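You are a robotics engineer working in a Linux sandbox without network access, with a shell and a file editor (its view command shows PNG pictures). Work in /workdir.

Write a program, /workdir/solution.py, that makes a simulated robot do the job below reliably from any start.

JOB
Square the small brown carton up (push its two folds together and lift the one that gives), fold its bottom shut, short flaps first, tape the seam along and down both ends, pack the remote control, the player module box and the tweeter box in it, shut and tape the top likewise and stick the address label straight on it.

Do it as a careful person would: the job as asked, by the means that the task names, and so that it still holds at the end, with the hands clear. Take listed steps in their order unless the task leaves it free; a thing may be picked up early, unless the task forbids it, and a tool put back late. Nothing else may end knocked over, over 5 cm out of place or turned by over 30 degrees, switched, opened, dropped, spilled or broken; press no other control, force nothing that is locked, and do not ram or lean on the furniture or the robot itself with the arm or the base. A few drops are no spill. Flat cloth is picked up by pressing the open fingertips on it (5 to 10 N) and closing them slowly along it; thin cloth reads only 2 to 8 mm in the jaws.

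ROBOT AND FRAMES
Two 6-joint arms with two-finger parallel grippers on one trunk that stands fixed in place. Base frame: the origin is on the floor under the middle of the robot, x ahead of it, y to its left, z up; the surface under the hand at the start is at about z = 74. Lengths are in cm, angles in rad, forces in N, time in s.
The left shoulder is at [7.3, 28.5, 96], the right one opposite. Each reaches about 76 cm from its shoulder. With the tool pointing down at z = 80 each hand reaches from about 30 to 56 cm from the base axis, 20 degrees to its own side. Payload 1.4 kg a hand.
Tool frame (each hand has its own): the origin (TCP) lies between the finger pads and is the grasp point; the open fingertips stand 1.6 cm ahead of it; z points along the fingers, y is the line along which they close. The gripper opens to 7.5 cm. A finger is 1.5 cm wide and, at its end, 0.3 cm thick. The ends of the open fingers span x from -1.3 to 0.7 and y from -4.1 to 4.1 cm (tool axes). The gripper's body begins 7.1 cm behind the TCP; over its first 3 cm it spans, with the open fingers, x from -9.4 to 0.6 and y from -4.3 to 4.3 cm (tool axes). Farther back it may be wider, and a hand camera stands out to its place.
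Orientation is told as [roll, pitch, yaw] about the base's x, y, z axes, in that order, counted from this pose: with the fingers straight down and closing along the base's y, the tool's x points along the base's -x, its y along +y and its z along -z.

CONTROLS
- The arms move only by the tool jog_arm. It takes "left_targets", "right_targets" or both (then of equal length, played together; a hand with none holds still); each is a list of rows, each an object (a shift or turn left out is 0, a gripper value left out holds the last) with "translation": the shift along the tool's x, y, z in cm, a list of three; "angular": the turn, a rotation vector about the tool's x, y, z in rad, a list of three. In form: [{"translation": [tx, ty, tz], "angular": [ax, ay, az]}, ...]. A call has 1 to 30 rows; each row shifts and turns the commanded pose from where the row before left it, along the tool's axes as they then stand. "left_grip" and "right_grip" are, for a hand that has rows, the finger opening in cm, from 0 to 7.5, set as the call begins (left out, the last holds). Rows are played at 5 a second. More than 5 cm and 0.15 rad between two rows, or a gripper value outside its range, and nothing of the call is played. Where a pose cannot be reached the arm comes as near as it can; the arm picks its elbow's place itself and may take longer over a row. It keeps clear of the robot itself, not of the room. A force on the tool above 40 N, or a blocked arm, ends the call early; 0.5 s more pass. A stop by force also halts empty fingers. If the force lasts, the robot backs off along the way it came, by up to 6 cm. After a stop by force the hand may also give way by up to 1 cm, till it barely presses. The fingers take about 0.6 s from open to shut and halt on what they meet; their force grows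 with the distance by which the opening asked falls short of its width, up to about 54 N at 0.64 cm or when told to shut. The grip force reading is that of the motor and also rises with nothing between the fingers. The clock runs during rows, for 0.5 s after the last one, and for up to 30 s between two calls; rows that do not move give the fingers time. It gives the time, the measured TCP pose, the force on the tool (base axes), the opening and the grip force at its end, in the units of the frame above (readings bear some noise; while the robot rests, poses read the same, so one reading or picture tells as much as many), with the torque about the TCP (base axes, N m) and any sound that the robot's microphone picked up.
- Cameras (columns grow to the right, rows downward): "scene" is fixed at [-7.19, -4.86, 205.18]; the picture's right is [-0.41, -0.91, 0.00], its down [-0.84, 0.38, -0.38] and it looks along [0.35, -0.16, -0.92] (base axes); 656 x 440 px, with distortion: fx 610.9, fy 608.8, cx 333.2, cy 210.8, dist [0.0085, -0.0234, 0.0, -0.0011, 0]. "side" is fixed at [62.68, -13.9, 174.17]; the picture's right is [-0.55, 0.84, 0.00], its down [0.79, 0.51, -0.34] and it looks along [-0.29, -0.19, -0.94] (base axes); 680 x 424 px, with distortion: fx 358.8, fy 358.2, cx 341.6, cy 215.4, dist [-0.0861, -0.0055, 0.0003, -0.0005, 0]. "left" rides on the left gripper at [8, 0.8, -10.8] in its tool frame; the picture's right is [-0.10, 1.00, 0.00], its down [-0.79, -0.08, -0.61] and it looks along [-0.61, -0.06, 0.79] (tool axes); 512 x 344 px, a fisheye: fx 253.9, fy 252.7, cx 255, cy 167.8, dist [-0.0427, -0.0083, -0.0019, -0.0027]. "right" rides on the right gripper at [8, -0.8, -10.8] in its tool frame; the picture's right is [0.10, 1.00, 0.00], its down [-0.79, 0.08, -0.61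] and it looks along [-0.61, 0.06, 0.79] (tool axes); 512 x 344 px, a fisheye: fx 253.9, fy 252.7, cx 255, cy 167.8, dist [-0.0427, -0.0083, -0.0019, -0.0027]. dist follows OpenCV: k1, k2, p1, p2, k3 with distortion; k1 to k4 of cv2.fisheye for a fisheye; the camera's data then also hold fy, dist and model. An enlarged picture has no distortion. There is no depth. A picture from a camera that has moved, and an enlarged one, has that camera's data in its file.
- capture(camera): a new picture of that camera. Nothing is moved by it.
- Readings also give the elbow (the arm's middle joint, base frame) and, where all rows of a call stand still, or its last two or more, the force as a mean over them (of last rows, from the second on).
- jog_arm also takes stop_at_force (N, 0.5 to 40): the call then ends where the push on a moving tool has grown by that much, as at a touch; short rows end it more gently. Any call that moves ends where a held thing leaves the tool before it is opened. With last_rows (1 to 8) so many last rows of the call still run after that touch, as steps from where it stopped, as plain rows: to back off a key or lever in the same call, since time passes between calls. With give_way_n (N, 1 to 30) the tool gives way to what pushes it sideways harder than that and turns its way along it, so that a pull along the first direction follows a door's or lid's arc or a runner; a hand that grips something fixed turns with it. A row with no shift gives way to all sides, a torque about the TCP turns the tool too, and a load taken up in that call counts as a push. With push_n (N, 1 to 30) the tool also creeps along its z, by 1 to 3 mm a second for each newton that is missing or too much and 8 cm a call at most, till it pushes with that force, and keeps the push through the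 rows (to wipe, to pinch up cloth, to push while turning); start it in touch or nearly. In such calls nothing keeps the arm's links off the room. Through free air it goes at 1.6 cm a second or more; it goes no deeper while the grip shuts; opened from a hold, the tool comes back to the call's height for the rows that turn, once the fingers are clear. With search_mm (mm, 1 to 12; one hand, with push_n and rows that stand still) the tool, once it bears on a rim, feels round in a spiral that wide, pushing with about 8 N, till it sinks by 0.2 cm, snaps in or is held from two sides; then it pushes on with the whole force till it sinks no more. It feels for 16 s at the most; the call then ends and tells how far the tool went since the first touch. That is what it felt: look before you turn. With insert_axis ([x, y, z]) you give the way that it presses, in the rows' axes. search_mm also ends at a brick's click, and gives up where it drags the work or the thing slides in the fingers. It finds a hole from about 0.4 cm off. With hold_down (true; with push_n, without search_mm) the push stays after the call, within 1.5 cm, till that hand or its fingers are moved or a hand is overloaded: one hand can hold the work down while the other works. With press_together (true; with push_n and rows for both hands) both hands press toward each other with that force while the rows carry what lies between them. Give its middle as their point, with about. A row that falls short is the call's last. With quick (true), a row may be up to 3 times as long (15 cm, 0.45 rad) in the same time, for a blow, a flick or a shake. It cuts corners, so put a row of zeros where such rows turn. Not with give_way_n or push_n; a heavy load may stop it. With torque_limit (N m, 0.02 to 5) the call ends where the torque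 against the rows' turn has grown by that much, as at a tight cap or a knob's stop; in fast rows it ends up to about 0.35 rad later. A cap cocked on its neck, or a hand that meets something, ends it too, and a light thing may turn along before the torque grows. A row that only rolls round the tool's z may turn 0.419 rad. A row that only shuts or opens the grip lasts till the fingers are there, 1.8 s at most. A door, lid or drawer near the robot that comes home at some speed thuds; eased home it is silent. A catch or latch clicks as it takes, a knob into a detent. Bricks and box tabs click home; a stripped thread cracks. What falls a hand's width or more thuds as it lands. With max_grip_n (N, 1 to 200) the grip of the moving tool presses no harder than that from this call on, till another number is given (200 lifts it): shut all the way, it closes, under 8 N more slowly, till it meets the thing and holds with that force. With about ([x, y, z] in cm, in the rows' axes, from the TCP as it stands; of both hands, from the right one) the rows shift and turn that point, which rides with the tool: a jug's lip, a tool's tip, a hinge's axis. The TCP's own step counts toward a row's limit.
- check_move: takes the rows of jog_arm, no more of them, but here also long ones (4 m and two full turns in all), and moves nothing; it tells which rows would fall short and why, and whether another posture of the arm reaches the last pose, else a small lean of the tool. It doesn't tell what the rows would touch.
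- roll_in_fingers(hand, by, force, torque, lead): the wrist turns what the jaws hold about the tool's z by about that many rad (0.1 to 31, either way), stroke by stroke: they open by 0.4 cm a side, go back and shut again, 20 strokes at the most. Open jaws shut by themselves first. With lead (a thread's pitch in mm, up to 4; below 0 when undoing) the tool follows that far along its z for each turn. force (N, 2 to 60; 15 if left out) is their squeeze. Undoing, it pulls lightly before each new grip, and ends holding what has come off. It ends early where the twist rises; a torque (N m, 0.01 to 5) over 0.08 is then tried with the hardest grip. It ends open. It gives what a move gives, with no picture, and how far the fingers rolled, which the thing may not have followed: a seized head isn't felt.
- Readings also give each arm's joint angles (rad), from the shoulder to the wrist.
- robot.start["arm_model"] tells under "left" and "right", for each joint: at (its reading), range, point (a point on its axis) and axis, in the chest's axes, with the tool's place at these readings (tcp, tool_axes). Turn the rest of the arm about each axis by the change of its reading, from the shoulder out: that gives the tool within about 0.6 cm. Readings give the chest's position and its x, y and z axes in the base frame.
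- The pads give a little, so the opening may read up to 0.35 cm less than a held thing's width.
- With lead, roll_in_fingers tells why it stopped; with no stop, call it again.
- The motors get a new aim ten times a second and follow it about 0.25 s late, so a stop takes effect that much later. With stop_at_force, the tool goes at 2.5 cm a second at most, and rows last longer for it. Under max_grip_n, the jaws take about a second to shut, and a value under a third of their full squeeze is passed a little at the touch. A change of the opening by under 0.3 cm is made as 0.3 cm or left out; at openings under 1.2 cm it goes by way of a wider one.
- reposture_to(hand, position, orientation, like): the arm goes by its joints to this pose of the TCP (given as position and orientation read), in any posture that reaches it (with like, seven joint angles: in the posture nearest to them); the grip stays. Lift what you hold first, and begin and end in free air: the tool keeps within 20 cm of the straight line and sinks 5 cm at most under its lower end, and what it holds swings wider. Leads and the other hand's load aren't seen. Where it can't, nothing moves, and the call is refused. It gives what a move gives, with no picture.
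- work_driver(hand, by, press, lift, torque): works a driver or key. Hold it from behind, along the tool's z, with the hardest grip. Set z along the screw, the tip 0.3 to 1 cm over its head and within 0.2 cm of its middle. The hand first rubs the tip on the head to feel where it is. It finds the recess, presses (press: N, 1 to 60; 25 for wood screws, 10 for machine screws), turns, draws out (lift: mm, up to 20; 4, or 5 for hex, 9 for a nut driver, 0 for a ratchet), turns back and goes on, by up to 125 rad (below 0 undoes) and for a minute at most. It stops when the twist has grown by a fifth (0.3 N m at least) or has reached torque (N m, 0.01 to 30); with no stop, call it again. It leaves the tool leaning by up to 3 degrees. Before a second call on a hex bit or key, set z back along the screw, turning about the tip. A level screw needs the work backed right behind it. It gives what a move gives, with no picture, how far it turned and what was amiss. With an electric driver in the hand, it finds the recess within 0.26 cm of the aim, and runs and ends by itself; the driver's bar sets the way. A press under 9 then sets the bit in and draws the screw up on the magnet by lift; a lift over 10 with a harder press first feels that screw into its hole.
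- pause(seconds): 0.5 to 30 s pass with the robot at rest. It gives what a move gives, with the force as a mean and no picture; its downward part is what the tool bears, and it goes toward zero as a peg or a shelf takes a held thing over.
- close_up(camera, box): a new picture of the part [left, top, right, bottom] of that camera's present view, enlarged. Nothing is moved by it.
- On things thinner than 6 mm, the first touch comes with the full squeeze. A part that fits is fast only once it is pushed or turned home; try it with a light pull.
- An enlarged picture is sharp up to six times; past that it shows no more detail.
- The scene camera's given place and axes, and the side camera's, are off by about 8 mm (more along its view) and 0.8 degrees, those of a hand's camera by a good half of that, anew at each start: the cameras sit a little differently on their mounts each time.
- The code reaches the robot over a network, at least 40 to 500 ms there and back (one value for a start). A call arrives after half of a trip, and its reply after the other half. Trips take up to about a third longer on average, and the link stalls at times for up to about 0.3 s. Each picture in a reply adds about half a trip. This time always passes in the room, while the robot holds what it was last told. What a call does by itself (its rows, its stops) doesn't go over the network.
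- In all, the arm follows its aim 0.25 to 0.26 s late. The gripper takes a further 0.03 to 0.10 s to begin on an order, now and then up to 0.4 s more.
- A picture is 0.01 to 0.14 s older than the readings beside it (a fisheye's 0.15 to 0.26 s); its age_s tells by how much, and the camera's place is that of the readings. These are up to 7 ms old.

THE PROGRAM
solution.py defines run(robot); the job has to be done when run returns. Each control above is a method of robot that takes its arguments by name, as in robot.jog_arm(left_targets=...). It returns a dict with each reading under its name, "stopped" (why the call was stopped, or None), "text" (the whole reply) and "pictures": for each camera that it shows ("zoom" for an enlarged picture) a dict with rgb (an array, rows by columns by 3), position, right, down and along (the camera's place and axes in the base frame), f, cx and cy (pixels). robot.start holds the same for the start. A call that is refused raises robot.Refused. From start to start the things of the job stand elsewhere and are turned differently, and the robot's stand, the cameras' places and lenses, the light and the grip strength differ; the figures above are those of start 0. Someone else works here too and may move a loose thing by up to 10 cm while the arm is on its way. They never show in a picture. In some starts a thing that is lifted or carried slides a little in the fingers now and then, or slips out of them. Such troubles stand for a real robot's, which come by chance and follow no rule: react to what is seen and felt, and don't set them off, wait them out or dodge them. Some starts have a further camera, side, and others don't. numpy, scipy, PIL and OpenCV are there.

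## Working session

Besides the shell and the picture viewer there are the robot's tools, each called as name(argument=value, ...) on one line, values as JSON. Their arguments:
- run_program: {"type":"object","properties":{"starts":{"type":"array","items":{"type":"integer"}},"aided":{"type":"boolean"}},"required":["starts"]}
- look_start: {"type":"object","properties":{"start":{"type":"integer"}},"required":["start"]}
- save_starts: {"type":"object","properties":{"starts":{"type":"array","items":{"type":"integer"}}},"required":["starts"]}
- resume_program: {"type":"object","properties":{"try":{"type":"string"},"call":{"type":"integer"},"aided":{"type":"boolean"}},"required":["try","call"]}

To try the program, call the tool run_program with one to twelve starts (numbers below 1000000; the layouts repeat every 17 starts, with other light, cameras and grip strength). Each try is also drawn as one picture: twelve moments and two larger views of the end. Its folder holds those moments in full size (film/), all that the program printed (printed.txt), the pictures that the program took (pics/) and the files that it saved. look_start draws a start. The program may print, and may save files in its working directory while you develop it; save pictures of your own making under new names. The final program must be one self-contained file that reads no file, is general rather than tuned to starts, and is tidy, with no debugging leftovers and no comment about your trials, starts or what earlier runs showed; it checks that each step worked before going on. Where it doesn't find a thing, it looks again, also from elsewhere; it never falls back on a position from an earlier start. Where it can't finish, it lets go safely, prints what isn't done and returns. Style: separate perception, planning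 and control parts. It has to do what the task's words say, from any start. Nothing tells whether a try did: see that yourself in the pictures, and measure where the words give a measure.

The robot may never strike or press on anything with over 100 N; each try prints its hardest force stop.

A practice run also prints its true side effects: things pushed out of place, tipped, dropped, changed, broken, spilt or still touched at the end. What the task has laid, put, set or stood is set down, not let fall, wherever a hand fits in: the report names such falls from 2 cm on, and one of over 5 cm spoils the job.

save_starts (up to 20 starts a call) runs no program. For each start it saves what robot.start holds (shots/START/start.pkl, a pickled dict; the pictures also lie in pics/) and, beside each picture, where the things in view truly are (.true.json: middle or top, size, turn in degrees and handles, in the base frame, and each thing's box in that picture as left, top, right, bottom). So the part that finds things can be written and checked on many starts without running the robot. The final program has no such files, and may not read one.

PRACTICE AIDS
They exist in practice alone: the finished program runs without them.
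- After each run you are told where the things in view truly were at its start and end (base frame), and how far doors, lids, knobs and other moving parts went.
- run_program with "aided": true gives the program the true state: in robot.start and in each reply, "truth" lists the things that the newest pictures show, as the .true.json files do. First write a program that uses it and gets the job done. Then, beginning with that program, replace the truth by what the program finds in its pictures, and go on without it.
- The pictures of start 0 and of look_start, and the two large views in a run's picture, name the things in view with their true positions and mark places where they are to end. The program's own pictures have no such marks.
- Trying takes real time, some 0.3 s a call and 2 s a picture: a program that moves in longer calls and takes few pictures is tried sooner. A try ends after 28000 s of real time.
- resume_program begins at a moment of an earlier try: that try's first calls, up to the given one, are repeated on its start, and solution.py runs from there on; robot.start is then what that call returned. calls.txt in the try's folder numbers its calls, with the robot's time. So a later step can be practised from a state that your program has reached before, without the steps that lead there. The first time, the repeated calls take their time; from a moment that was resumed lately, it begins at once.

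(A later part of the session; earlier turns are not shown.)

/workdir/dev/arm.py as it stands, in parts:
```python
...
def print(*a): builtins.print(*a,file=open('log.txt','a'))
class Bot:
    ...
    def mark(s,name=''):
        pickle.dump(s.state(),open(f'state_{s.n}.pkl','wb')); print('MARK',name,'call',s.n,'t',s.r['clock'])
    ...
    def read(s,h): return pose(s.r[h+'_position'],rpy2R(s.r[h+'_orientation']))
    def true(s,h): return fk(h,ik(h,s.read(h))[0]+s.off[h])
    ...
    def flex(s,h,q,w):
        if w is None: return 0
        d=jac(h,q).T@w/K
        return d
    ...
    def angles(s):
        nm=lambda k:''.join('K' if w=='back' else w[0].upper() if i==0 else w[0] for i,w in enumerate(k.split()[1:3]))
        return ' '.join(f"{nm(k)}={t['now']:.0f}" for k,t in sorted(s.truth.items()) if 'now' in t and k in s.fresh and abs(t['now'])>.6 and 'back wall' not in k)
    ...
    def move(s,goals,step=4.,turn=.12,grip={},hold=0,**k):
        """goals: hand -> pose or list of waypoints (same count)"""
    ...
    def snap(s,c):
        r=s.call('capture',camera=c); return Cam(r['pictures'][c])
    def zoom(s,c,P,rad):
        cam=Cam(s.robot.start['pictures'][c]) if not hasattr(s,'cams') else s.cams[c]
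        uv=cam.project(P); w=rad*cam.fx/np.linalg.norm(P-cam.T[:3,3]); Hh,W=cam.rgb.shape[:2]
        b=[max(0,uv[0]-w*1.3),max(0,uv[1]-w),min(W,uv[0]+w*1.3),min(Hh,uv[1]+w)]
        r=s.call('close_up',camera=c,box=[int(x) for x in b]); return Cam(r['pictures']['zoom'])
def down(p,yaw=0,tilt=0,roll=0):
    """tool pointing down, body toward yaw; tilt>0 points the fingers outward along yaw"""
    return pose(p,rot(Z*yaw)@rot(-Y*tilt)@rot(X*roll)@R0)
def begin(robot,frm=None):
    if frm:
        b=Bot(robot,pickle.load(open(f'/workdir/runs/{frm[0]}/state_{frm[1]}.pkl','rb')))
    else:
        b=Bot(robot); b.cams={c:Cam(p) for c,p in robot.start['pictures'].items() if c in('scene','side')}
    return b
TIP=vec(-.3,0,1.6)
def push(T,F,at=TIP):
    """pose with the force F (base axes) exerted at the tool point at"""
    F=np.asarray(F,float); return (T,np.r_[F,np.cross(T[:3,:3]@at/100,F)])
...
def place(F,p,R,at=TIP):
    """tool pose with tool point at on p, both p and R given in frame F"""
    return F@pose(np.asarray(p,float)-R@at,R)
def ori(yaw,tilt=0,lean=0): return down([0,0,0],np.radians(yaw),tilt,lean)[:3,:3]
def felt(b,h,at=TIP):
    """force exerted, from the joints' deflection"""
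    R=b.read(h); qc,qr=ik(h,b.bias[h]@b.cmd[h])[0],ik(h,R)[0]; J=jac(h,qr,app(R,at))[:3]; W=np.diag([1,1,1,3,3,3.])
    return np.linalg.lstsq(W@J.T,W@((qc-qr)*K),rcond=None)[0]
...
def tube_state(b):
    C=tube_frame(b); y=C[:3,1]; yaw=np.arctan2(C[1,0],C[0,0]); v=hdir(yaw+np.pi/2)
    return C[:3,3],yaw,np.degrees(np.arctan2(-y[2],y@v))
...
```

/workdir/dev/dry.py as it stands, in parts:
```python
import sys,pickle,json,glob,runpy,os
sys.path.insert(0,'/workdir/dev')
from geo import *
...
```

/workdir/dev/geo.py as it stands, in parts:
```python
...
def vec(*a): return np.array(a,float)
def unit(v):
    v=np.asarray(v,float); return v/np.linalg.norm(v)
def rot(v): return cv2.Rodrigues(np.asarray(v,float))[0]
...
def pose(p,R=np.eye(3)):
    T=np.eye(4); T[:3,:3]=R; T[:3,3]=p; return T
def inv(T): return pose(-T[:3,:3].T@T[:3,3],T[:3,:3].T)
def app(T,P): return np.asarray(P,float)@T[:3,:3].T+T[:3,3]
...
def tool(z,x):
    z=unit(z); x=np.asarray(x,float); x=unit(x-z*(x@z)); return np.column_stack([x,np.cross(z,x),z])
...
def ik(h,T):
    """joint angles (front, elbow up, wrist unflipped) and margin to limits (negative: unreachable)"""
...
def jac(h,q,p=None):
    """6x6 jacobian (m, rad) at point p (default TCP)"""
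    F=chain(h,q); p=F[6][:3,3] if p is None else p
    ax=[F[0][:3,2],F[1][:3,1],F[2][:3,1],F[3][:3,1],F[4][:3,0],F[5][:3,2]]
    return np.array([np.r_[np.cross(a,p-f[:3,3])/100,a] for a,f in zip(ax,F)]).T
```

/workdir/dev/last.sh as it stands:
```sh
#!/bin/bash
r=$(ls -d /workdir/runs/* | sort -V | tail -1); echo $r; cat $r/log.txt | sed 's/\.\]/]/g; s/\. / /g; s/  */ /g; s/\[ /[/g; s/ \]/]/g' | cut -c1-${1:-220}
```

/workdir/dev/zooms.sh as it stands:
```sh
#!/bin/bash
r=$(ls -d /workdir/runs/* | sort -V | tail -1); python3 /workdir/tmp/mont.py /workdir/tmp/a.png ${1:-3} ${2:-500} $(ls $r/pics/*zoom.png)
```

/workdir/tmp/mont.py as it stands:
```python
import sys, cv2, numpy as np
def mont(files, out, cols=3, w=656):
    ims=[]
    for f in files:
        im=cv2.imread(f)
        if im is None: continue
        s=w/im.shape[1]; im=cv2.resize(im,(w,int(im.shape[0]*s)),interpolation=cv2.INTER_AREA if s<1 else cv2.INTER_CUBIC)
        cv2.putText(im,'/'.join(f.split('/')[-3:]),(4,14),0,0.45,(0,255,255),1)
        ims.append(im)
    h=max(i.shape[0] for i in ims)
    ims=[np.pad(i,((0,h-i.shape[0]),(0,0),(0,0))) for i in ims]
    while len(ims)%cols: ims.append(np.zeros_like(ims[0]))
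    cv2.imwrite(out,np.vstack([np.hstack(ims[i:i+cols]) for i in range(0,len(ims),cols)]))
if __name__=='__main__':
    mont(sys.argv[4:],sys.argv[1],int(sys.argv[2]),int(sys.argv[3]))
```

resume_program(try="029_start12", call=112, aided=true)

```text
start 12: the program ran to its end; ended at 229 s after 27 calls; force stops 0; side effects: pk carton left bottom is still touched; pk carton right bottom is still touched; pk carton front bottom is still touched; picture: runs/030_start12/film.png
truly, at the start (base frame, cm): remote control middle [46.0, 34.4, 74.9], turned -169.0 degrees; small brown carton inside top [45.6, 2.7, 81.3], turned -110.0 degrees; player module box middle [35.8, 23.0, 75.4], turned 163.0 degrees; tweeter box middle [35.4, 35.7, 75.8], turned 145.0 degrees; address label middle [55.7, 22.3, 81.5], turned -79.0 degrees; small brown carton back bottom flap middle [37.0, -9.1, 75.1], turned to 0.0 degrees (shut 90.0, open 0.0); small brown carton right bottom flap middle [36.4, -12.1, 74.4], turned to -0.0 degrees (shut 90.0, open 0.0); small brown carton front bottom flap middle [41.7, 4.1, 74.2], turned to 0.0 degrees (shut 90.0, open 0.0); small brown carton left bottom flap middle [43.1, 6.8, 74.8], turned to 0.0 degrees (shut 90.0, open 0.0); small brown carton back wall middle [44.9, -11.9, 75.1], turned to 178.0 degrees (shut 90.0, open 0.0); small brown carton left wall middle [50.6, 4.1, 74.8], turned to 2.0 degrees (shut 90.0, open 0.0); label feeder middle [58.9, 22.9, 77.7], turned -79.0 degrees; small brown carton back top flap middle [52.8, -14.7, 75.1], turned to 0.0 degrees (shut 90.0, open 0.0); small brown carton front top flap middle [57.5, -1.5, 74.2], turned to 0.0 degrees (shut 90.0, open 0.0); small brown carton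 left top flap middle [58.2, 1.4, 74.8], turned to 0.0 degrees (shut 90.0, open 0.0); red tape gun middle [39.8, -39.8, 76.9], turned 7.0 degrees
truly, at the end (base frame, cm): small brown carton middle [36.8, -1.6, 85.9], turned -95.0 degrees; remote control middle [46.0, 34.4, 74.9], turned -169.0 degrees; small brown carton inside top [43.9, -2.2, 90.1], turned -95.0 degrees; player module box middle [35.8, 23.0, 75.4], turned 163.0 degrees; tweeter box middle [35.4, 35.7, 75.8], turned 145.0 degrees; address label middle [55.7, 22.3, 81.5], turned -79.0 degrees; small brown carton front bottom flap middle [38.2, -1.7, 94.0], turned to 23.0 degrees (shut 90.0, open 0.0); small brown carton right bottom flap middle [43.4, -9.1, 89.1], turned to 109.1 degrees (shut 90.0, open 0.0); small brown carton left bottom flap middle [44.5, 4.5, 89.2], turned to 108.4 degrees (shut 90.0, open 0.0); small brown carton back bottom flap middle [51.0, -3.0, 94.3], turned to 1.4 degrees (shut 90.0, open 0.0); small brown carton right wall middle [43.1, -12.4, 85.9], turned to 89.3 degrees (shut 90.0, open 0.0); small brown carton back wall middle [51.1, -3.0, 85.9], turned to 90.8 degrees (shut 90.0, open 0.0); small brown carton left wall middle [44.8, 7.9, 85.9], turned to 89.2 degrees (shut 90.0, open 0.0); small brown carton front top flap middle [36.7, -1.6, 77.5], turned to -0.5 degrees (shut 90.0, open 0.0); small brown carton right top flap middle [43.1, -12.4, 77.9], turned to -0.0 degrees (shut 90.0, open 0.0); small brown carton back top flap middle [50.8, -2.9, 77.5], turned to 4.5 degrees (shut 90.0, open 0.0)
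truly, parts that move: small brown carton back bottom flap turns from 90 (shut) to 0 (open) degrees: 0 at the start, -2.9 to 2.8 on the way, 1.4 at the end; small brown carton right bottom flap turns from 90 (shut) to 0 (open) degrees: -0 at the start, -0 to 109.3 on the way, 109.1 at the end; small brown carton front bottom flap turns from 90 (shut) to 0 (open) degrees: 0 at the start, 0 to 23 on the way, 23 at the end; small brown carton left bottom flap turns from 90 (shut) to 0 (open) degrees: 0 at the start, 0 to 108.9 on the way, 108.4 at the end; small brown carton back wall turns from 90 (shut) to 0 (open) degrees: 178 at the start, 88.7 to 178 on the way, 90.8 at the end; small brown carton left wall turns from 90 (shut) to 0 (open) degrees: 2 at the start, 2 to 91.3 on the way, 89.2 at the end; small brown carton back top flap turns from 90 (shut) to 0 (open) degrees: 0 at the start, -2.5 to 9.5 on the way, 4.5 at the end; small brown carton front top flap turns from 90 (shut) to 0 (open) degrees: 0 at the start, -0.5 to 3.6 on the way, -0.5 at the end
```

```bash
cd /workdir; dev/last.sh 420
```

```text
/workdir/runs/030_start12
116 -2 [40.7 -2.4 85.9] -91 roll 90 Kb=-3 Kt=2 Fb=1 Ft=1 Lb=92 Lw=90 Rb=92 Rw=90 [-7.8 -12.6 6] [0.1 1.3 -0.4] [-1.4 -1.2 1.2] [-0.5 -2.6 -9.8]
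118 -4 [40.3 -2.3 85.9] -92 roll 90 Kb=-3 Fb=1 Ft=2 Lb=91 Lw=90 Rb=91 Rw=90 [-7.8 -12.6 6] [0.1 0.5 -0.2] [-1.4 -1.2 1.2] [-0.3 -3.8 -10.4]
120 -6 [40.1 -2.3 85.9] -92 roll 90 Kt=-1 Fb=1 Ft=3 Lb=90 Lw=90 Rb=90 Rw=90 [-7.8 -12.6 6] [0.1 -0.3 -0.1] [-1.4 -1.2 1.2] [-0.2 -4.8 -11]
122 -8 [39.8 -2.2 85.9] -92 roll 90 Kb=3 Kt=-2 Fb=1 Ft=4 Lb=89 Lw=90 Rb=88 Rw=90 [-7.8 -12.6 6] [0.1 -1.6 0] [-1.4 -1.2 1.2] [0.2 -5.4 -11.8]
124 wait [39.8 -2.2 85.9] -92 roll 90 Kb=3 Kt=-2 Fb=1 Ft=4 Lb=89 Lw=90 Rb=88 Rw=90 [-7.8 -12.6 6] [0.1 -1.6 0] [-1.4 -1.2 1.2] [0.2 -5.4 -11.8]
126 0 [41.1 -2.2 85.9] -91 roll 90 Kb=2 Kt=6 Fb=1 Lb=94 Lw=89 Rb=93 Rw=89 [-7.8 -12.6 6] [0.1 0.4 -0.5] [-1.4 -1.2 1.2] [-0.1 0.3 -9.4]
128 4 [42.9 -2 85.9] -90 roll 91 Kb=1 Kt=9 Fb=1 Lb=100 Lw=87 Rb=100 Rw=87 [-7.8 -12.6 6] [-0.1 2.7 -1.1] [-1.4 -1.2 1.2] [0.1 1.3 -6.4]
130 0 [42.4 -2 85.9] -90 roll 90 Kt=5 Fb=1 Lb=98 Lw=87 Rb=98 Rw=87 [-7.8 -12.6 6] [-0.3 1.9 -1] [-1.3 -1.2 1.1] [0.3 -1.6 -7.2]
132 at near [42.4 -2 85.9] -90 roll 90 Kt=5 Fb=1 Lb=98 Lw=87 Rb=98 Rw=87 [-1.5 -9.8 5.5] [0.2 -0.1 -1] [-0.6 0 0.7] [0.3 -1.6 -7.2]
134 15 [42.8 -2.1 85.9] -90 roll 90 Kb=-2 Kt=7 Fb=8 Lb=96 Lw=87 Rb=95 Rw=87 [-1.9 -6.4 4.9] [0.2 0 -0.7] [-0.3 2 -1.3] [-0.4 -3.2 -9.8]
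136 30 [43 -2.1 85.9] -90 roll 91 Kb=3 Kt=10 Fb=21 Lb=95 Lw=88 Rb=95 Rw=88 [-1.9 -4.5 4.4] [0.2 -0.4 -0.7] [-1.4 3.2 -2.8] [-0.3 -5 -10]
138 45 [44 -2.2 85.9] -95 roll 90 Kb=1 Kt=4 Fb=23 Lb=109 Lw=89 Rb=109 Rw=89 [-2 -3.8 3.1] [0.5 -1.2 -2.2] [-0.5 3.4 -4.3] [0.1 -3.4 -5.1]
MARK call 139 t 227.2
```

```bash
cd /workdir
cat >> dev/arm.py <<'EOF'
def top_frame(b,h=4.9):
    c,yaw,a=tube_state(b); return pose(c+h*Z,rot(Z*yaw))
def report(b,t):
    b.snap('side'); c,yw,a=tube_state(b); F=top_frame(b)
    print(b.n,t,c.round(1),round(np.degrees(yw)),'roll',round(a),b.angles(),*[app(inv(F),app(b.true(h),TIP)).round(1) for h in H],*[(felt(b,h)@rot(Z*yw)).round(1) for h in H])
EOF
cat > solution.py <<'EOF'
import sys; sys.path.insert(0,'/workdir/dev'); sys.dont_write_bytecode=True
from arm import *
FROM=('030_start12',139)
def run(robot):
    b=begin(robot,FROM); b.snap('side'); F=top_frame(b); u,v=F[:3,0],F[:3,1]
    def at(p,f=0,tilt=.2,lean=0,yaw=90,fv=0): return push(place(F,p,ori(yaw,tilt,lean)),-f*Z+fv*F[:3,1])
    tip=lambda h:app(inv(F),app(b.true(h),TIP))
    b.move({'left':at([-1.5,-2.2,3],4,.55,-.9,fv=4),'right':at([0,-.5,-1.2],11,.12,fv=-3.5)},step=1); report(b,'a')
    b.move({'left':at([-1.5,-1.5,2],6,.55,-.9,fv=3),'right':at([0,0,-1.2],11,.12,fv=-2.5)},step=1); report(b,'b')
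    b.move({'right':[at([0,1.5,3],0,.2),at([3,4,9],0,.4,.2)],'left':at(tip('left')+[0,.3,0],6,.55,-.9)},step=1); report(b,'holder gone')
    for i in range(3):
        F=top_frame(b); p=tip('left'); r=np.hypot(p[1]+7.15,p[2]); t=min(np.arctan2(p[1]+7.15,p[2])+.4,1.6)
        b.move({'left':at([p[0],-7.15+r*np.sin(t),r*np.cos(t)],7,.55,-.9)},step=1); report(b,'near')
    F=top_frame(b); p=tip('left'); b.mark()
    b.move({'right':[at([2,10,9],0,.5,.6),at([2,9.5,5.5],0,.45,.6)],'left':at(p,12,.55,-.9)},step=2,grip={'right':0}); report(b,'at far')
    for q,f,fv in(([2,6.2,5.6],1,-2.5),([2,4.5,5],2,-4),([2,3,4],4,-4),([2,2,2.6],6,-2),([2,1.5,1.2],7,0),([2,1.5,0],7,0)):
        F=top_frame(b); b.move({'right':at(q,f,.45,.6,fv=fv),'left':at(tip('left'),12,.55,-.9,fv=-fv*.6)},step=1); report(b,'far')
    b.zoom('side',F[:3,3],16); b.mark()
EOF
python3 dev/dry.py 12 2>&1 | grep -E "UNRE|FLEX|Error"
```

```text
144 UNREACHABLE, turned 0.01 right [44.84 -2.32 95.31] [0.61 0.96 0.5  1.53 0.13 0.68]
160 UNREACHABLE, turned 0.06 left [17.6   9.57 74.8 ] [-0.58  1.09  3.08 -1.92  0.56 -0.5 ]
162 UNREACHABLE, turned 0.06 left [17.6   9.57 74.8 ] [-0.58  1.09  3.08 -1.92  0.56 -0.5 ]
164 UNREACHABLE, turned 0.15 left [16.2  10.6  72.63] [-0.58  1.41  3.05 -2.22  0.57 -0.5 ]
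```

resume_program(try="030_start12", call=139, aided=true)

```text
start 12: the program ran to its end; ended at 265 s after 28 calls; force stops 0; side effects: pk label is still touched; pk carton is still touched; pk carton back bottom is still touched; picture: runs/031_start12/film.png
truly, at the start (base frame, cm): remote control middle [46.0, 34.4, 74.9], turned -169.0 degrees; small brown carton inside top [45.6, 2.7, 81.3], turned -110.0 degrees; player module box middle [35.8, 23.0, 75.4], turned 163.0 degrees; tweeter box middle [35.4, 35.7, 75.8], turned 145.0 degrees; address label middle [55.7, 22.3, 81.5], turned -79.0 degrees; small brown carton back bottom flap middle [37.0, -9.1, 75.1], turned to 0.0 degrees (shut 90.0, open 0.0); small brown carton right bottom flap middle [36.4, -12.1, 74.4], turned to -0.0 degrees (shut 90.0, open 0.0); small brown carton front bottom flap middle [41.7, 4.1, 74.2], turned to 0.0 degrees (shut 90.0, open 0.0); small brown carton left bottom flap middle [43.1, 6.8, 74.8], turned to 0.0 degrees (shut 90.0, open 0.0); small brown carton back wall middle [44.9, -11.9, 75.1], turned to 178.0 degrees (shut 90.0, open 0.0); small brown carton left wall middle [50.6, 4.1, 74.8], turned to 2.0 degrees (shut 90.0, open 0.0); label feeder middle [58.9, 22.9, 77.7], turned -79.0 degrees; small brown carton back top flap middle [52.8, -14.7, 75.1], turned to 0.0 degrees (shut 90.0, open 0.0); small brown carton front top flap middle [57.5, -1.5, 74.2], turned to 0.0 degrees (shut 90.0, open 0.0); small brown carton left top flap middle [58.2, 1.4, 74.8], turned to 0.0 degrees (shut 90.0, open 0.0); red tape gun middle [39.8, -39.8, 76.9], turned 7.0 degrees
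truly, at the end (base frame, cm): small brown carton middle [37.8, 13.4, 85.9], turned 171.0 degrees; remote control middle [46.0, 34.4, 74.9], turned -169.0 degrees; small brown carton inside top [36.7, 6.3, 90.1], turned 171.0 degrees; player module box middle [40.3, 25.2, 75.4], turned 147.0 degrees; tweeter box middle [35.4, 35.7, 75.8], turned 145.0 degrees; address label middle [55.7, 22.3, 81.5], turned -79.0 degrees; small brown carton back bottom flap middle [35.7, -0.4, 94.3], turned to 7.6 degrees (shut 90.0, open 0.0); small brown carton front top flap middle [37.8, 13.3, 77.5], turned to 0.4 degrees (shut 90.0, open 0.0); small brown carton back wall middle [35.6, -0.8, 85.9], turned to 90.1 degrees (shut 90.0, open 0.0); small brown carton right bottom flap middle [29.9, 7.3, 91.7], turned to 68.1 degrees (shut 90.0, open 0.0); small brown carton left bottom flap middle [43.5, 5.2, 91.7], turned to 67.9 degrees (shut 90.0, open 0.0); small brown carton left top flap middle [46.7, 4.7, 77.9], turned to 1.2 degrees (shut 90.0, open 0.0); small brown carton front bottom flap middle [37.7, 12.9, 94.2], turned to 7.6 degrees (shut 90.0, open 0.0); small brown carton right wall middle [26.6, 7.8, 85.9], turned to 89.9 degrees (shut 90.0, open 0.0); small brown carton left wall middle [46.8, 4.7, 85.9], turned to 89.9 degrees (shut 90.0, open 0.0); small brown carton right top flap middle [26.6, 7.8, 77.9], turned to -0.0 degrees (shut 90.0, open 0.0)
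truly, parts that move: small brown carton back bottom flap turns from 90 (shut) to 0 (open) degrees: 0 at the start, -2.9 to 7.7 on the way, 7.6 at the end; small brown carton right bottom flap turns from 90 (shut) to 0 (open) degrees: -0 at the start, -0 to 112.6 on the way, 68.1 at the end; small brown carton front bottom flap turns from 90 (shut) to 0 (open) degrees: 0 at the start, 0 to 27.3 on the way, 7.6 at the end; small brown carton left bottom flap turns from 90 (shut) to 0 (open) degrees: 0 at the start, 0 to 109.2 on the way, 67.9 at the end; small brown carton back wall turns from 90 (shut) to 0 (open) degrees: 178 at the start, 87.2 to 178 on the way, 90.1 at the end; small brown carton left wall turns from 90 (shut) to 0 (open) degrees: 2 at the start, 2 to 92.8 on the way, 89.9 at the end; small brown carton back top flap turns from 90 (shut) to 0 (open) degrees: 0 at the start, -2.5 to 9.5 on the way, 0.9 at the end; small brown carton front top flap turns from 90 (shut) to 0 (open) degrees: 0 at the start, -9.2 to 3.6 on the way, 0.4 at the end
```

```bash
cd /workdir; dev/last.sh 420
```

```text
/workdir/runs/031_start12
142 a [45.6 -3 85.9] -101 roll 90 Kb=1 Kt=6 Fb=25 Ft=-6 Lb=109 Lw=93 Rb=112 Rw=93 [-1.4 -5.2 3.2] [0.7 -2.5 -2.4] [0.9 6.7 -6] [-0.5 -3.8 -7.4]
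144 b [46 -3 85.8] -101 roll 90 Kb=1 Kt=10 Fb=27 Ft=-9 Lb=109 Lw=93 Rb=113 Rw=93 [-1.3 -5.1 3.1] [0.7 -2.2 -2.5] [2.5 7.1 -10.2] [-0.6 -3.1 -7]
144 UNREACHABLE, turned 0.01 right [44.84 -2.32 95.31] [0.61 0.96 0.5 1.53 0.13 0.68]
146 holder gone [48.6 -3.2 85.9] -106 roll 90 Kb=1 Fb=12 Ft=-2 Lb=72 Lt=1 Lw=91 Rb=81 Rw=91 [-0.8 -8.1 1.3] [2.5 -0.2 8.6] [0.4 0.2 -3.6] [0.4 -0.1 1.1]
148 near [50.4 -4.2 85.9] -114 roll 90 Kb=1 Fb=11 Ft=-1 Lb=72 Lt=1 Lw=91 Rb=79 Rw=91 [-0.9 -11.4 -2.3] [2.4 -2 8.5] [-0.4 -0.2 0.5] [0.4 -0.2 1.3]
150 near [50.5 -4.2 85.9] -114 roll 90 Kb=1 Fb=11 Ft=-1 Lb=72 Lt=1 Lw=91 Rb=79 Rw=91 [-1.6 -13.3 -3.9] [2.4 -2 8.5] [-0.7 -0.2 0.4] [0.4 -0.2 1.3]
152 near [50.5 -4.2 85.9] -114 roll 90 Kb=1 Fb=11 Ft=-1 Lb=72 Lt=1 Lw=91 Rb=79 Rw=91 [-2.6 -15.4 -4.6] [2.4 -2 8.5] [-1.2 -0.8 1.5] [0.4 -0.2 1.3]
MARK call 152 t 244.2
154 at far [50.5 -4.2 85.9] -114 roll 90 Kb=1 Kt=2 Fb=11 Ft=-1 Lb=72 Lt=1 Lw=91 Rb=79 Rw=91 [-4.2 -17.6 -9.3] [1.9 9.5 5.7] [-0.3 -0 -0.6] [0 0.1 -0.2]
156 far [46.8 -2.1 85.9] -121 roll 90 Kb=2 Kt=1 Fb=11 Lb=72 Lt=1 Lw=91 Rb=78 Rw=91 [-4 -15 -13.5] [1.5 9.3 4.4] [-0.4 -0.5 0.4] [0.5 -0.8 0.5]
158 far [41.4 0.8 85.9] -140 roll 90 Kb=4 Kt=1 Fb=10 Lb=69 Lt=1 Lw=91 Rb=78 Rw=91 [-2.5 -10.7 -16.2] [-0.3 8.7 3.1] [-0.2 0.9 -4.1] [0.2 -1.2 -0]
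159 TEXT the left forearm leant on something, up to 15 N
160 far [37.5 3 85.9] -166 roll 90 Kb=8 Fb=8 Ft=-1 Lb=68 Lt=1 Lw=90 Rb=68 Rw=90 [-0.9 -9.6 -16] [-0.9 8.2 3.2] [1.9 7.7 -15.7] [-4 -6.4 -8]
160 UNREACHABLE, turned 0.14 right [34.96 1.23 94.46] [1.01 0.32 1.7 0.92 0.71 2.12]
161 TEXT the left forearm leant on something, up to 31 N / stops so far: 1 / stopped in row 5 (left hand): the arm was blocked (forearm on something outside); the commanded pose is now the measured one
STOP stopped in row 5 (left hand): the arm was blocked (forearm on something outside); the comm
162 far [36.9 5.2 85.9] 178 roll 90 Kb=4 Fb=8 Lb=68 Lt=1 Lw=90 Rb=68 Rw=90 [-0.6 -9.3 -15.4] [-1.3 9.3 3.4] [4.5 11.6 -19.8] [-4.4 -8 -11.9]
162 UNREACHABLE, turned 0.6 right [33.97 4.66 93.06] [1.1 0.62 1.3 1.34 0.72 2.62]
163 TEXT left hand out of reach, approached as far as the arm can: row 2 (row 2: joint 4 at its end (1 is at the shoulder); short by 0.3 cm and 0.035 rad) / the left forearm leant on something, up to 7 N / stops so far: 1
164 far [36.8 6 85.9] 172 roll 90 Kb=7 Fb=8 Lb=68 Lt=1 Lw=90 Rb=68 Rw=90 [-1.2 -9.5 -15.5] [-1.4 9 3.1] [2.9 2.9 -13.9] [1.2 -12.3 -12.4]
164 UNREACHABLE, turned 0.6 right [33.97 4.66 93.06] [1.1 0.62 1.3 1.34 0.72 2.62]
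165 TEXT left hand out of reach, approached as far as the arm can: row 2 (row 2: joint 4 at its end (1 is at the shoulder); short by 0.8 cm and 0.052 rad) / the left forearm leant on something, up to 5 N / stops so far: 1
166 far [36.7 6.2 85.9] 171 roll 90 Kb=8 Fb=8 Lb=68 Lt=1 Lw=90 Rb=68 Rw=90 [-1.2 -9.5 -15.7] [-1.3 9.2 3.1] [1.1 0.7 -12.7] [1 -13.9 -13.7]
MARK call 167 t 263.3
```

```bash
cd /workdir
cat > solution.py <<'EOF'
import sys; sys.path.insert(0,'/workdir/dev'); sys.dont_write_bytecode=True
from arm import *
FROM=('029_start12',112)
def run(robot):
    b=begin(robot,FROM); b.snap('side'); F=top_frame(b); u,v=F[:3,0],F[:3,1]
    def at(p,f=0,tilt=.2,lean=0,yaw=90,fv=0): return push(place(F,p,ori(yaw,tilt,lean)),-f*Z+fv*F[:3,1])
    tip=lambda h:app(inv(F),app(b.true(h),TIP)); ang=lambda k:b.truth['C '+k+' bottom flap']['now']
    L=dict(tilt=.2,lean=-.9); hp=tip('right')
    b.move({'left':[at([-6,-12,6],0,.4,-.7),at([0,-11.5,5.5],0,**L)]},step=2); report(b,'ready')
    for th,f in((0,1),(10,3.5),(20,6),(30,7.5),(40,8),(50,8),(60,8)):
        t=np.radians(th); sw=min(th/15,2); e=vec(0,-7.15+7.1*np.sin(t)+sw,7.1*np.cos(t))
        b.move({'left':at(e+[0,-2.3,-1.5],f*.87,fv=f*.5,**L),'right':at([0,hp[1]+sw*.6,-.6],9.5,.12,fv=-f*.25)},step=1); report(b,th)
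    b.zoom('side',F[:3,3],16); b.mark()
    if ang('front')<35: return
    p=tip('left'); q=tip('right')
    b.move({'right':[at(q+[0,.5,3],0,.2),at(q+[3,3,9],0,.45,.2)],'left':at(p,8,fv=2,**L)},step=1); report(b,'holder gone')
    for i in range(3):
        F=top_frame(b); p=tip('left'); r=np.hypot(p[1]+7.15,p[2]); t=min(np.arctan2(p[1]+7.15,p[2])+.4,1.55)
        if ang('front')<35: return
        b.move({'left':at([p[0],-7.15+r*np.sin(t),r*np.cos(t)],9,**L)},step=1); report(b,'near')
    F=top_frame(b); p=tip('left'); b.mark(); R=dict(tilt=.7,lean=.7)
    b.move({'right':[at([3,11,10],0,**R),at([1.5,10.5,5.5],0,**R)],'left':at(p,12,**L)},step=2,grip={'right':0}); report(b,'at far'); b.mark()
    for th,f in((0,1),(10,3.5),(20,6),(30,7.5),(45,8),(60,8),(75,8),(90,8)):
        t=np.radians(th); sw=min(th/15,2); e=vec(1,7.15-7.1*np.sin(t)-sw,7.1*np.cos(t)); k=np.radians(max(60,min(90,th+20)))
        b.move({'right':at(e+[0,2.3,-1.5*np.cos(t)],f*np.sin(k),fv=-f*np.cos(k),**R),'left':at(p-[0,sw*.6,0],12,fv=f*.5*np.cos(k),**L)},step=1); report(b,th)
    b.zoom('side',F[:3,3],16); b.mark()
EOF
python3 dev/dry.py 12 2>&1 | grep -E "UNRE|FLEX|Error"
```

```text
(no output)
```

resume_program(try="029_start12", call=112, aided=true)

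```text
start 12: the program ran to its end; ended at 219 s after 20 calls; force stops 0; side effects: none; picture: runs/032_start12/film.png
truly, at the start (base frame, cm): remote control middle [46.0, 34.4, 74.9], turned -169.0 degrees; small brown carton inside top [45.6, 2.7, 81.3], turned -110.0 degrees; player module box middle [35.8, 23.0, 75.4], turned 163.0 degrees; tweeter box middle [35.4, 35.7, 75.8], turned 145.0 degrees; address label middle [55.7, 22.3, 81.5], turned -79.0 degrees; small brown carton back bottom flap middle [37.0, -9.1, 75.1], turned to 0.0 degrees (shut 90.0, open 0.0); small brown carton right bottom flap middle [36.4, -12.1, 74.4], turned to -0.0 degrees (shut 90.0, open 0.0); small brown carton front bottom flap middle [41.7, 4.1, 74.2], turned to 0.0 degrees (shut 90.0, open 0.0); small brown carton left bottom flap middle [43.1, 6.8, 74.8], turned to 0.0 degrees (shut 90.0, open 0.0); small brown carton back wall middle [44.9, -11.9, 75.1], turned to 178.0 degrees (shut 90.0, open 0.0); small brown carton left wall middle [50.6, 4.1, 74.8], turned to 2.0 degrees (shut 90.0, open 0.0); label feeder middle [58.9, 22.9, 77.7], turned -79.0 degrees; small brown carton back top flap middle [52.8, -14.7, 75.1], turned to 0.0 degrees (shut 90.0, open 0.0); small brown carton front top flap middle [57.5, -1.5, 74.2], turned to 0.0 degrees (shut 90.0, open 0.0); small brown carton left top flap middle [58.2, 1.4, 74.8], turned to 0.0 degrees (shut 90.0, open 0.0); red tape gun middle [39.8, -39.8, 76.9], turned 7.0 degrees
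truly, at the end (base frame, cm): small brown carton middle [38.0, -4.3, 85.9], turned -93.0 degrees; remote control middle [46.0, 34.4, 74.9], turned -169.0 degrees; player module box middle [35.8, 23.0, 75.4], turned 163.0 degrees; tweeter box middle [35.4, 35.7, 75.8], turned 145.0 degrees; address label middle [55.7, 22.3, 81.5], turned -79.0 degrees; small brown carton front bottom flap middle [39.2, -4.4, 94.1], turned to 19.7 degrees (shut 90.0, open 0.0); small brown carton back bottom flap middle [52.5, -4.5, 94.2], turned to -1.3 degrees (shut 90.0, open 0.0); small brown carton right bottom flap middle [44.7, -11.0, 90.5], turned to 86.8 degrees (shut 90.0, open 0.0); small brown carton left bottom flap middle [45.6, 2.3, 91.2], turned to 75.6 degrees (shut 90.0, open 0.0); small brown carton back wall middle [52.3, -4.5, 85.9], turned to 88.0 degrees (shut 90.0, open 0.0); small brown carton right wall middle [44.7, -14.6, 85.9], turned to 92.0 degrees (shut 90.0, open 0.0); small brown carton left wall middle [45.7, 5.8, 85.9], turned to 92.0 degrees (shut 90.0, open 0.0); small brown carton back top flap middle [51.8, -4.5, 77.5], turned to 7.8 degrees (shut 90.0, open 0.0); small brown carton front top flap middle [38.0, -4.3, 77.5], turned to 0.2 degrees (shut 90.0, open 0.0); small brown carton right top flap middle [44.6, -14.5, 77.9], turned to 1.2 degrees (shut 90.0, open 0.0); small brown carton left top flap middle [45.6, 5.8, 77.9], turned to -0.0 degrees (shut 90.0, open 0.0)
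truly, parts that move: small brown carton back bottom flap turns from 90 (shut) to 0 (open) degrees: 0 at the start, -3.2 to 0 on the way, -1.3 at the end; small brown carton right bottom flap turns from 90 (shut) to 0 (open) degrees: -0 at the start, -0 to 100.8 on the way, 86.8 at the end; small brown carton front bottom flap turns from 90 (shut) to 0 (open) degrees: 0 at the start, 0 to 41.4 on the way, 19.7 at the end; small brown carton left bottom flap turns from 90 (shut) to 0 (open) degrees: 0 at the start, 0 to 101 on the way, 75.6 at the end; small brown carton back wall turns from 90 (shut) to 0 (open) degrees: 178 at the start, 88 to 178 on the way, 88 at the end; small brown carton left wall turns from 90 (shut) to 0 (open) degrees: 2 at the start, 2 to 92 on the way, 92 at the end; small brown carton back top flap turns from 90 (shut) to 0 (open) degrees: 0 at the start, 0 to 19 on the way, 7.8 at the end; small brown carton front top flap turns from 90 (shut) to 0 (open) degrees: 0 at the start, 0 to 1.3 on the way, 0.2 at the end
```

```bash
cd /workdir; dev/last.sh 420
```

```text
/workdir/runs/032_start12
115 ready [40.7 -2.4 85.9] -91 roll 90 Kb=-3 Kt=2 Fb=1 Ft=1 Lb=92 Lw=90 Rb=92 Rw=90 [-0.2 -11.6 5.2] [0.2 1.1 -0.3] [0.3 0.1 0.3] [-0.5 -0.7 -9.8]
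117 0 [41.2 -2.4 85.9] -90 roll 91 Kb=-3 Kt=4 Fb=1 Ft=1 Lb=93 Lw=90 Rb=92 Rw=90 [-0.3 -9.8 4.9] [0.3 1.1 -0.4] [-0.5 0 0.7] [-0.5 -0.9 -10.1]
119 10 [41.8 -2.4 85.9] -90 roll 91 Kb=-3 Kt=10 Fb=5 Ft=1 Lb=93 Lw=90 Rb=92 Rw=90 [-0.5 -8.7 4.6] [0.2 1.1 -0.5] [0.3 1.5 -1.7] [-0.5 -1.7 -9.8]
121 20 [42.4 -2.5 85.8] -90 roll 91 Kb=-2 Kt=14 Fb=16 Ft=1 Lb=94 Lw=90 Rb=94 Rw=90 [-0.4 -7.3 4.5] [0.1 0.8 -0.5] [-0.2 2.4 -3.8] [-0.4 -2.4 -9.2]
123 30 [43 -2.5 85.7] -90 roll 91 Kb=-2 Kt=18 Fb=30 Lb=96 Lw=90 Rb=96 Rw=90 [-0.5 -5.5 3.8] [0.1 0.6 -0.7] [-1.1 2.1 -4] [-0.2 -2.8 -8.3]
125 40 [43.2 -2.4 85.7] -90 roll 92 Kb=-2 Kt=19 Fb=38 Lb=97 Lw=90 Rb=97 Rw=90 [-0.5 -4.7 3.2] [0.1 0.6 -0.8] [-0.4 2.5 -5.1] [-0.2 -3.1 -7.9]
127 50 [43.3 -2.5 85.8] -90 roll 92 Kb=-2 Kt=19 Fb=38 Lb=98 Lw=90 Rb=98 Rw=90 [-0.3 -4.5 3.2] [0.1 0.6 -1] [1.4 4 -7.8] [-0.3 -3.4 -7.5]
129 60 [43.6 -2.7 85.9] -90 roll 93 Kb=-3 Kt=18 Fb=41 Lb=101 Lw=91 Rb=101 Rt=1 Rw=91 [-0.3 -4.2 3] [0.1 1 -1.3] [2.6 4.9 -10] [-0.5 -4.2 -6.8]
MARK call 130 t 213.1
132 holder gone [45.2 -4.4 85.9] -93 roll 90 Kb=-1 Kt=8 Fb=20 Lb=76 Lw=92 Rb=87 Rt=1 Rw=92 [1.1 -5.1 6.2] [0.6 2.8 2.6] [-9.4 0.1 -9] [4.6 -5.7 16.3]
```

```bash
cd /workdir; ls runs/032*/film | head -20; dev/zooms.sh 1 700; python3 - <<'EOF'
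import pickle,sys; sys.path.insert(0,'dev')
from arm import *
import builtins; print=builtins.print
for f in ('029_start12/state_112','032_start12/state_130'):
    s=pickle.load(open(f'/workdir/runs/{f}.pkl','rb'))
    print([s['r'][h+'_ft_force'] for h in H])
    for k,t in s['truth'].items():
        if 'top flap' in k and k in s['fresh']: print(k,t['centre'],t['pivot'],t['now'])
EOF
```

```text
00_195s.png
01_195s.png
02_205s.png
03_205s.png
04_205s.png
05_205s.png
06_218s.png
07_218s.png
08_218s.png
09_218s.png
10_219s.png
11_219s.png
[[-0.4, -0.5, 1.9], [-3.8, -3.5, 8.1]]
C back top flap [47.8, -2.5, 77.5] [47.9, -2.5, 81.1] 2.0
C front top flap [33.6, -2.4, 77.5] [33.5, -2.4, 81.1] 1.3
C right top flap [40.6, -12.6, 77.9] [40.6, -12.6, 81.5] -0.0
[[-10.7, 3.6, 9.6], [4.6, -0.4, 5.8]]
C back top flap [49.1, -2.6, 77.3] [50.4, -2.6, 80.7] 18.3
C front top flap [35.9, -2.7, 77.9] [36.1, -2.7, 81.4] 0.2
C right top flap [43.0, -12.8, 77.9] [43.2, -12.8, 81.4] 0.8
```

View /workdir/runs/032_start12/film.png

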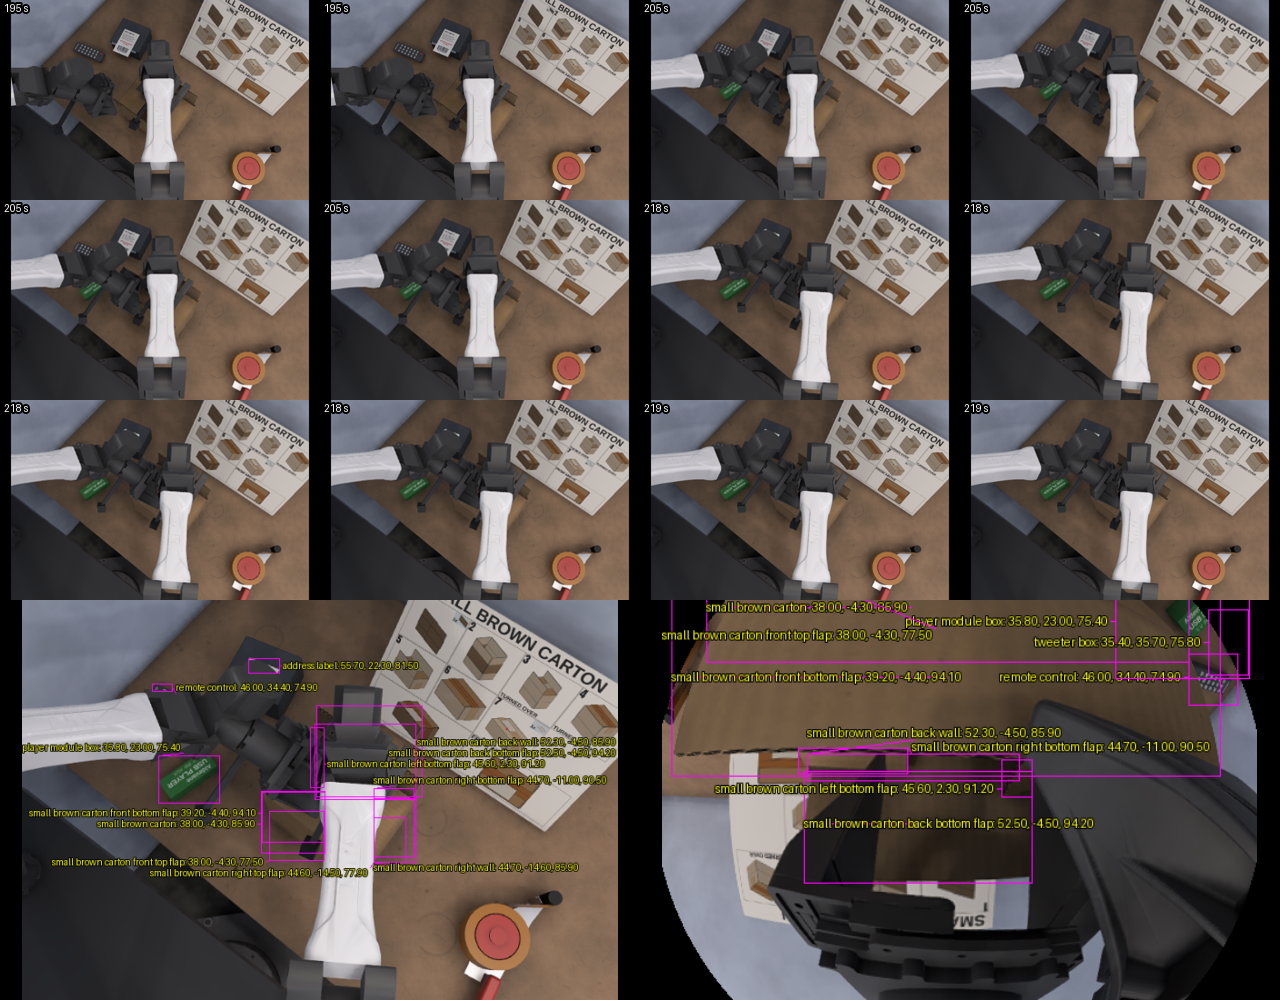

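```bash
cd /workdir; cat tmp/defl.py | head -30; python3 - <<'EOF'
import pickle,sys; sys.path.insert(0,'dev')
from arm import *
import builtins; print=builtins.print
def load(f):
    out=[];fh=open(f,'rb')
    try:
        while 1: out.append(pickle.load(fh))
    except EOFError: return out
for run,h in(('030','right'),('032','left')):
  for d in load(f'runs/{run}_start12/hist.pkl')[:9]:
    C,R,Fr,Tq=d[h]; qc,qr=ik(h,C)[0],ik(h,R)[0]; J=jac(h,qr)
    print(run,'K*dq',(qc-qr)*K,'read tau',-J.T@np.r_[Fr,Tq],'readF',-np.array(Fr))
EOF
```

```text
import sys; sys.path.insert(0,'dev')
from geo import *
import pickle
np.set_printoptions(precision=1,suppress=True)
f=open(sys.argv[1]+'/hist.pkl','rb'); u=vec(-.28,-.96,0)
try:
    while 1:
        d=pickle.load(f); o=[]
        for h in('left','right'):
            C,R,Fo,To=d[h]; qc,qr=ik(h,C)[0],ik(h,R)[0]; tau=(qc-qr)*vec(80,80,80,10,10,10)
            p=app(R,[-.3,0,1.6]); w=np.linalg.solve(jac(h,qr,p).T,tau)
            o+=[h[0],'z',round(R[2,3],1),'defl',round(w[:3]@u,1),round(w[2],1),'T',w[3:]*100, 'q',qr]
        print(*o)
except EOFError: pass
030 K*dq [ 0.33  4.59  1.83  0.1  -0.04  0.04] read tau [ 0.78  4.1   1.8  -0.44 -0.17  0.16] readF [ 1.9  3.8 -8.7]
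030 K*dq [ 0.87  4.49  2.47  0.44 -0.24 -0.01] read tau [ 0.98  4.37  2.23 -0.04 -0.21 -0.01] readF [ 1.   3.3 -8.9]
030 K*dq [ 1.31  4.52  3.19  0.6  -0.27 -0.08] read tau [ 1.27  4.01  2.2   0.13 -0.41 -0.03] readF [-0.1  3.2 -8.1]
030 K*dq [ 1.35  4.82  3.43  0.77 -0.38 -0.05] read tau [ 1.01  5.28  3.54  0.81 -0.42 -0.1 ] readF [ -2.2   0.9 -10.9]
030 K*dq [ 1.11  5.06  3.74  0.81 -0.41 -0.1 ] read tau [ 1.12  5.42  4.01  1.23 -0.46 -0.12] readF [ -3.9  -0.1 -11.2]
030 K*dq [-0.16  4.1   1.87 -0.19  0.11 -0.08] read tau [-0.15  3.04  0.94 -0.85  0.14 -0.  ] readF [ 3.8  2.3 -6.9]
030 K*dq [-0.42  2.25  2.29 -0.34  0.19 -0.01] read tau [-0.3   3.23  2.2   0.47  0.35 -0.18] readF [-0.6 -1.5 -6.9]
030 K*dq [ 0.27  2.9   2.71  0.32 -0.05  0.01] read tau [ 0.21  4.01  3.01  0.99 -0.1  -0.06] readF [-2.4 -1.2 -8.1]
030 K*dq [ 0.27  2.9   2.71  0.32 -0.05  0.01] read tau [-0.34  3.94  2.83  0.86  0.12 -0.14] readF [-1.  -1.8 -7.9]
032 K*dq [ 0.17  0.19 -0.44 -0.05  0.09 -0.01] read tau [ 0.16 -0.19 -1.25 -0.78 -0.14 -0.07] readF [ 2.8 -3.   0.5]
032 K*dq [ 0.17  0.27 -1.1   0.13  0.04  0.04] read tau [ 1.58 -0.53 -2.44 -1.4  -0.55 -0.08] readF [ 7.4 -2.3  1.7]
032 K*dq [ 0.77  1.43 -0.71  0.01 -0.22  0.1 ] read tau [ 1.04  0.68 -0.88 -0.85 -0.66  0.04] readF [ 5.4 -2.1 -1.9]
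032 K*dq [ 1.17  1.95  0.39  0.02 -0.59  0.08] read tau [ 0.86  1.96  1.86  0.64 -0.49  0.11] readF [ 0.6  2.5 -4.9]
032 K*dq [ 1.21  1.96  0.7   0.19 -0.7   0.12] read tau [ 1.53  1.54  0.16 -0.4  -0.92  0.11] readF [ 4.9  0.1 -3.9]
032 K*dq [ 1.32  2.47  1.02  0.09 -0.74  0.08] read tau [ 1.19  2.56  1.75  0.49 -0.68  0.02] readF [ 2.3  1.7 -5.8]
032 K*dq [ 1.46  3.94  1.13 -0.08 -0.97  0.14] read tau [ 1.92  3.27  0.28 -0.76 -1.27  0.13] readF [ 9.3 -2.  -7.8]
032 K*dq [ 1.31  5.05  1.15 -0.05 -1.23  0.17] read tau [ 1.72  4.17  0.5  -0.76 -1.46  0.12] readF [10.7 -3.6 -9.6]
032 K*dq [ 4.08  4.52  4.73  1.62 -1.4  -0.11] read tau [ 4.28  4.95  3.67  1.23 -1.33 -0.23] readF [  5.2   7.1 -10.5]
```

```bash
cd /workdir
cat > solution.py <<'EOF'
import sys; sys.path.insert(0,'/workdir/dev'); sys.dont_write_bytecode=True
from arm import *
def run(robot):
    b=begin(robot); cam=b.cams['side']; out=[]
    b.move({'left':down([25,30,100])})
    p=vec(52,-16,112); e=unit(cam.T[:3,3]-p); z=unit(np.cross(e,np.cross(vec(1,.3,0),e)))
    for x,g in((-e,7.5),(-e,0),(np.cross(e,z),0)):
        T=pose(p,tool(z,x)); b.move({'right':T},grip={'right':g},hold=2)
        out.append((b.zoom('side',app(T,[-2,0,-12]),17),b.read('right')))
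    pickle.dump(out,open('prof.pkl','wb'))
EOF
python3 dev/dry.py 12 2>&1 | grep -E "UNRE|FLEX|Error"
```

```text
(no output)
```

run_program(starts=[12], aided=true)

```text
start 12: the program ran to its end; ended at 13 s after 7 calls; force stops 0; side effects: none; picture: runs/033_start12/film.png
truly, at the start (base frame, cm): remote control middle [46.0, 34.4, 74.9], turned -169.0 degrees; small brown carton inside top [45.6, 2.7, 81.3], turned -110.0 degrees; player module box middle [35.8, 23.0, 75.4], turned 163.0 degrees; tweeter box middle [35.4, 35.7, 75.8], turned 145.0 degrees; address label middle [55.7, 22.3, 81.5], turned -79.0 degrees; small brown carton back bottom flap middle [37.0, -9.1, 75.1], turned to 0.0 degrees (shut 90.0, open 0.0); small brown carton right bottom flap middle [36.4, -12.1, 74.4], turned to -0.0 degrees (shut 90.0, open 0.0); small brown carton front bottom flap middle [41.7, 4.1, 74.2], turned to 0.0 degrees (shut 90.0, open 0.0); small brown carton left bottom flap middle [43.1, 6.8, 74.8], turned to 0.0 degrees (shut 90.0, open 0.0); small brown carton back wall middle [44.9, -11.9, 75.1], turned to 178.0 degrees (shut 90.0, open 0.0); small brown carton left wall middle [50.6, 4.1, 74.8], turned to 2.0 degrees (shut 90.0, open 0.0); label feeder middle [58.9, 22.9, 77.7], turned -79.0 degrees; small brown carton back top flap middle [52.8, -14.7, 75.1], turned to 0.0 degrees (shut 90.0, open 0.0); small brown carton front top flap middle [57.5, -1.5, 74.2], turned to 0.0 degrees (shut 90.0, open 0.0); small brown carton left top flap middle [58.2, 1.4, 74.8], turned to 0.0 degrees (shut 90.0, open 0.0); red tape gun middle [39.8, -39.8, 76.9], turned 7.0 degrees
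truly, at the end (base frame, cm): remote control middle [46.0, 34.4, 74.9], turned -169.0 degrees; small brown carton inside top [45.6, 2.7, 81.3], turned -110.0 degrees; player module box middle [35.8, 23.0, 75.4], turned 163.0 degrees; tweeter box middle [35.4, 35.7, 75.8], turned 145.0 degrees; address label middle [55.7, 22.3, 81.5], turned -79.0 degrees; small brown carton back top flap middle [52.8, -14.7, 75.1], turned to 0.0 degrees (shut 90.0, open 0.0); small brown carton back wall middle [44.9, -11.9, 75.1], turned to 178.0 degrees (shut 90.0, open 0.0); carton leaflet middle [75.5, -16.1, 87.3], turned -91.0 degrees; small brown carton left bottom flap middle [43.1, 6.8, 74.8], turned to 0.0 degrees (shut 90.0, open 0.0); small brown carton front bottom flap middle [41.7, 4.1, 74.2], turned to 0.0 degrees (shut 90.0, open 0.0); small brown carton back bottom flap middle [37.0, -9.1, 75.1], turned to 0.0 degrees (shut 90.0, open 0.0); small brown carton right bottom flap middle [36.4, -12.1, 74.4], turned to -0.0 degrees (shut 90.0, open 0.0); small brown carton front top flap middle [57.5, -1.5, 74.2], turned to 0.0 degrees (shut 90.0, open 0.0); label feeder middle [58.9, 22.9, 77.7], turned -79.0 degrees; small brown carton left top flap middle [58.2, 1.4, 74.8], turned to 0.0 degrees (shut 90.0, open 0.0); small brown carton left wall middle [50.6, 4.1, 74.8], turned to 2.0 degrees (shut 90.0, open 0.0)
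truly, parts that move: small brown carton back bottom flap turns from 90 (shut) to 0 (open) degrees: 0 at the start, 0 to 0 on the way, 0 at the end; small brown carton right bottom flap turns from 90 (shut) to 0 (open) degrees: -0 at the start, -0 to -0 on the way, -0 at the end; small brown carton front bottom flap turns from 90 (shut) to 0 (open) degrees: 0 at the start, 0 to 0 on the way, 0 at the end; small brown carton left bottom flap turns from 90 (shut) to 0 (open) degrees: 0 at the start, 0 to 0 on the way, 0 at the end; small brown carton back wall turns from 90 (shut) to 0 (open) degrees: 178 at the start, 178 to 178 on the way, 178 at the end; small brown carton left wall turns from 90 (shut) to 0 (open) degrees: 2 at the start, 2 to 2 on the way, 2 at the end; small brown carton back top flap turns from 90 (shut) to 0 (open) degrees: 0 at the start, 0 to 0 on the way, 0 at the end; small brown carton front top flap turns from 90 (shut) to 0 (open) degrees: 0 at the start, 0 to 0 on the way, 0 at the end
```

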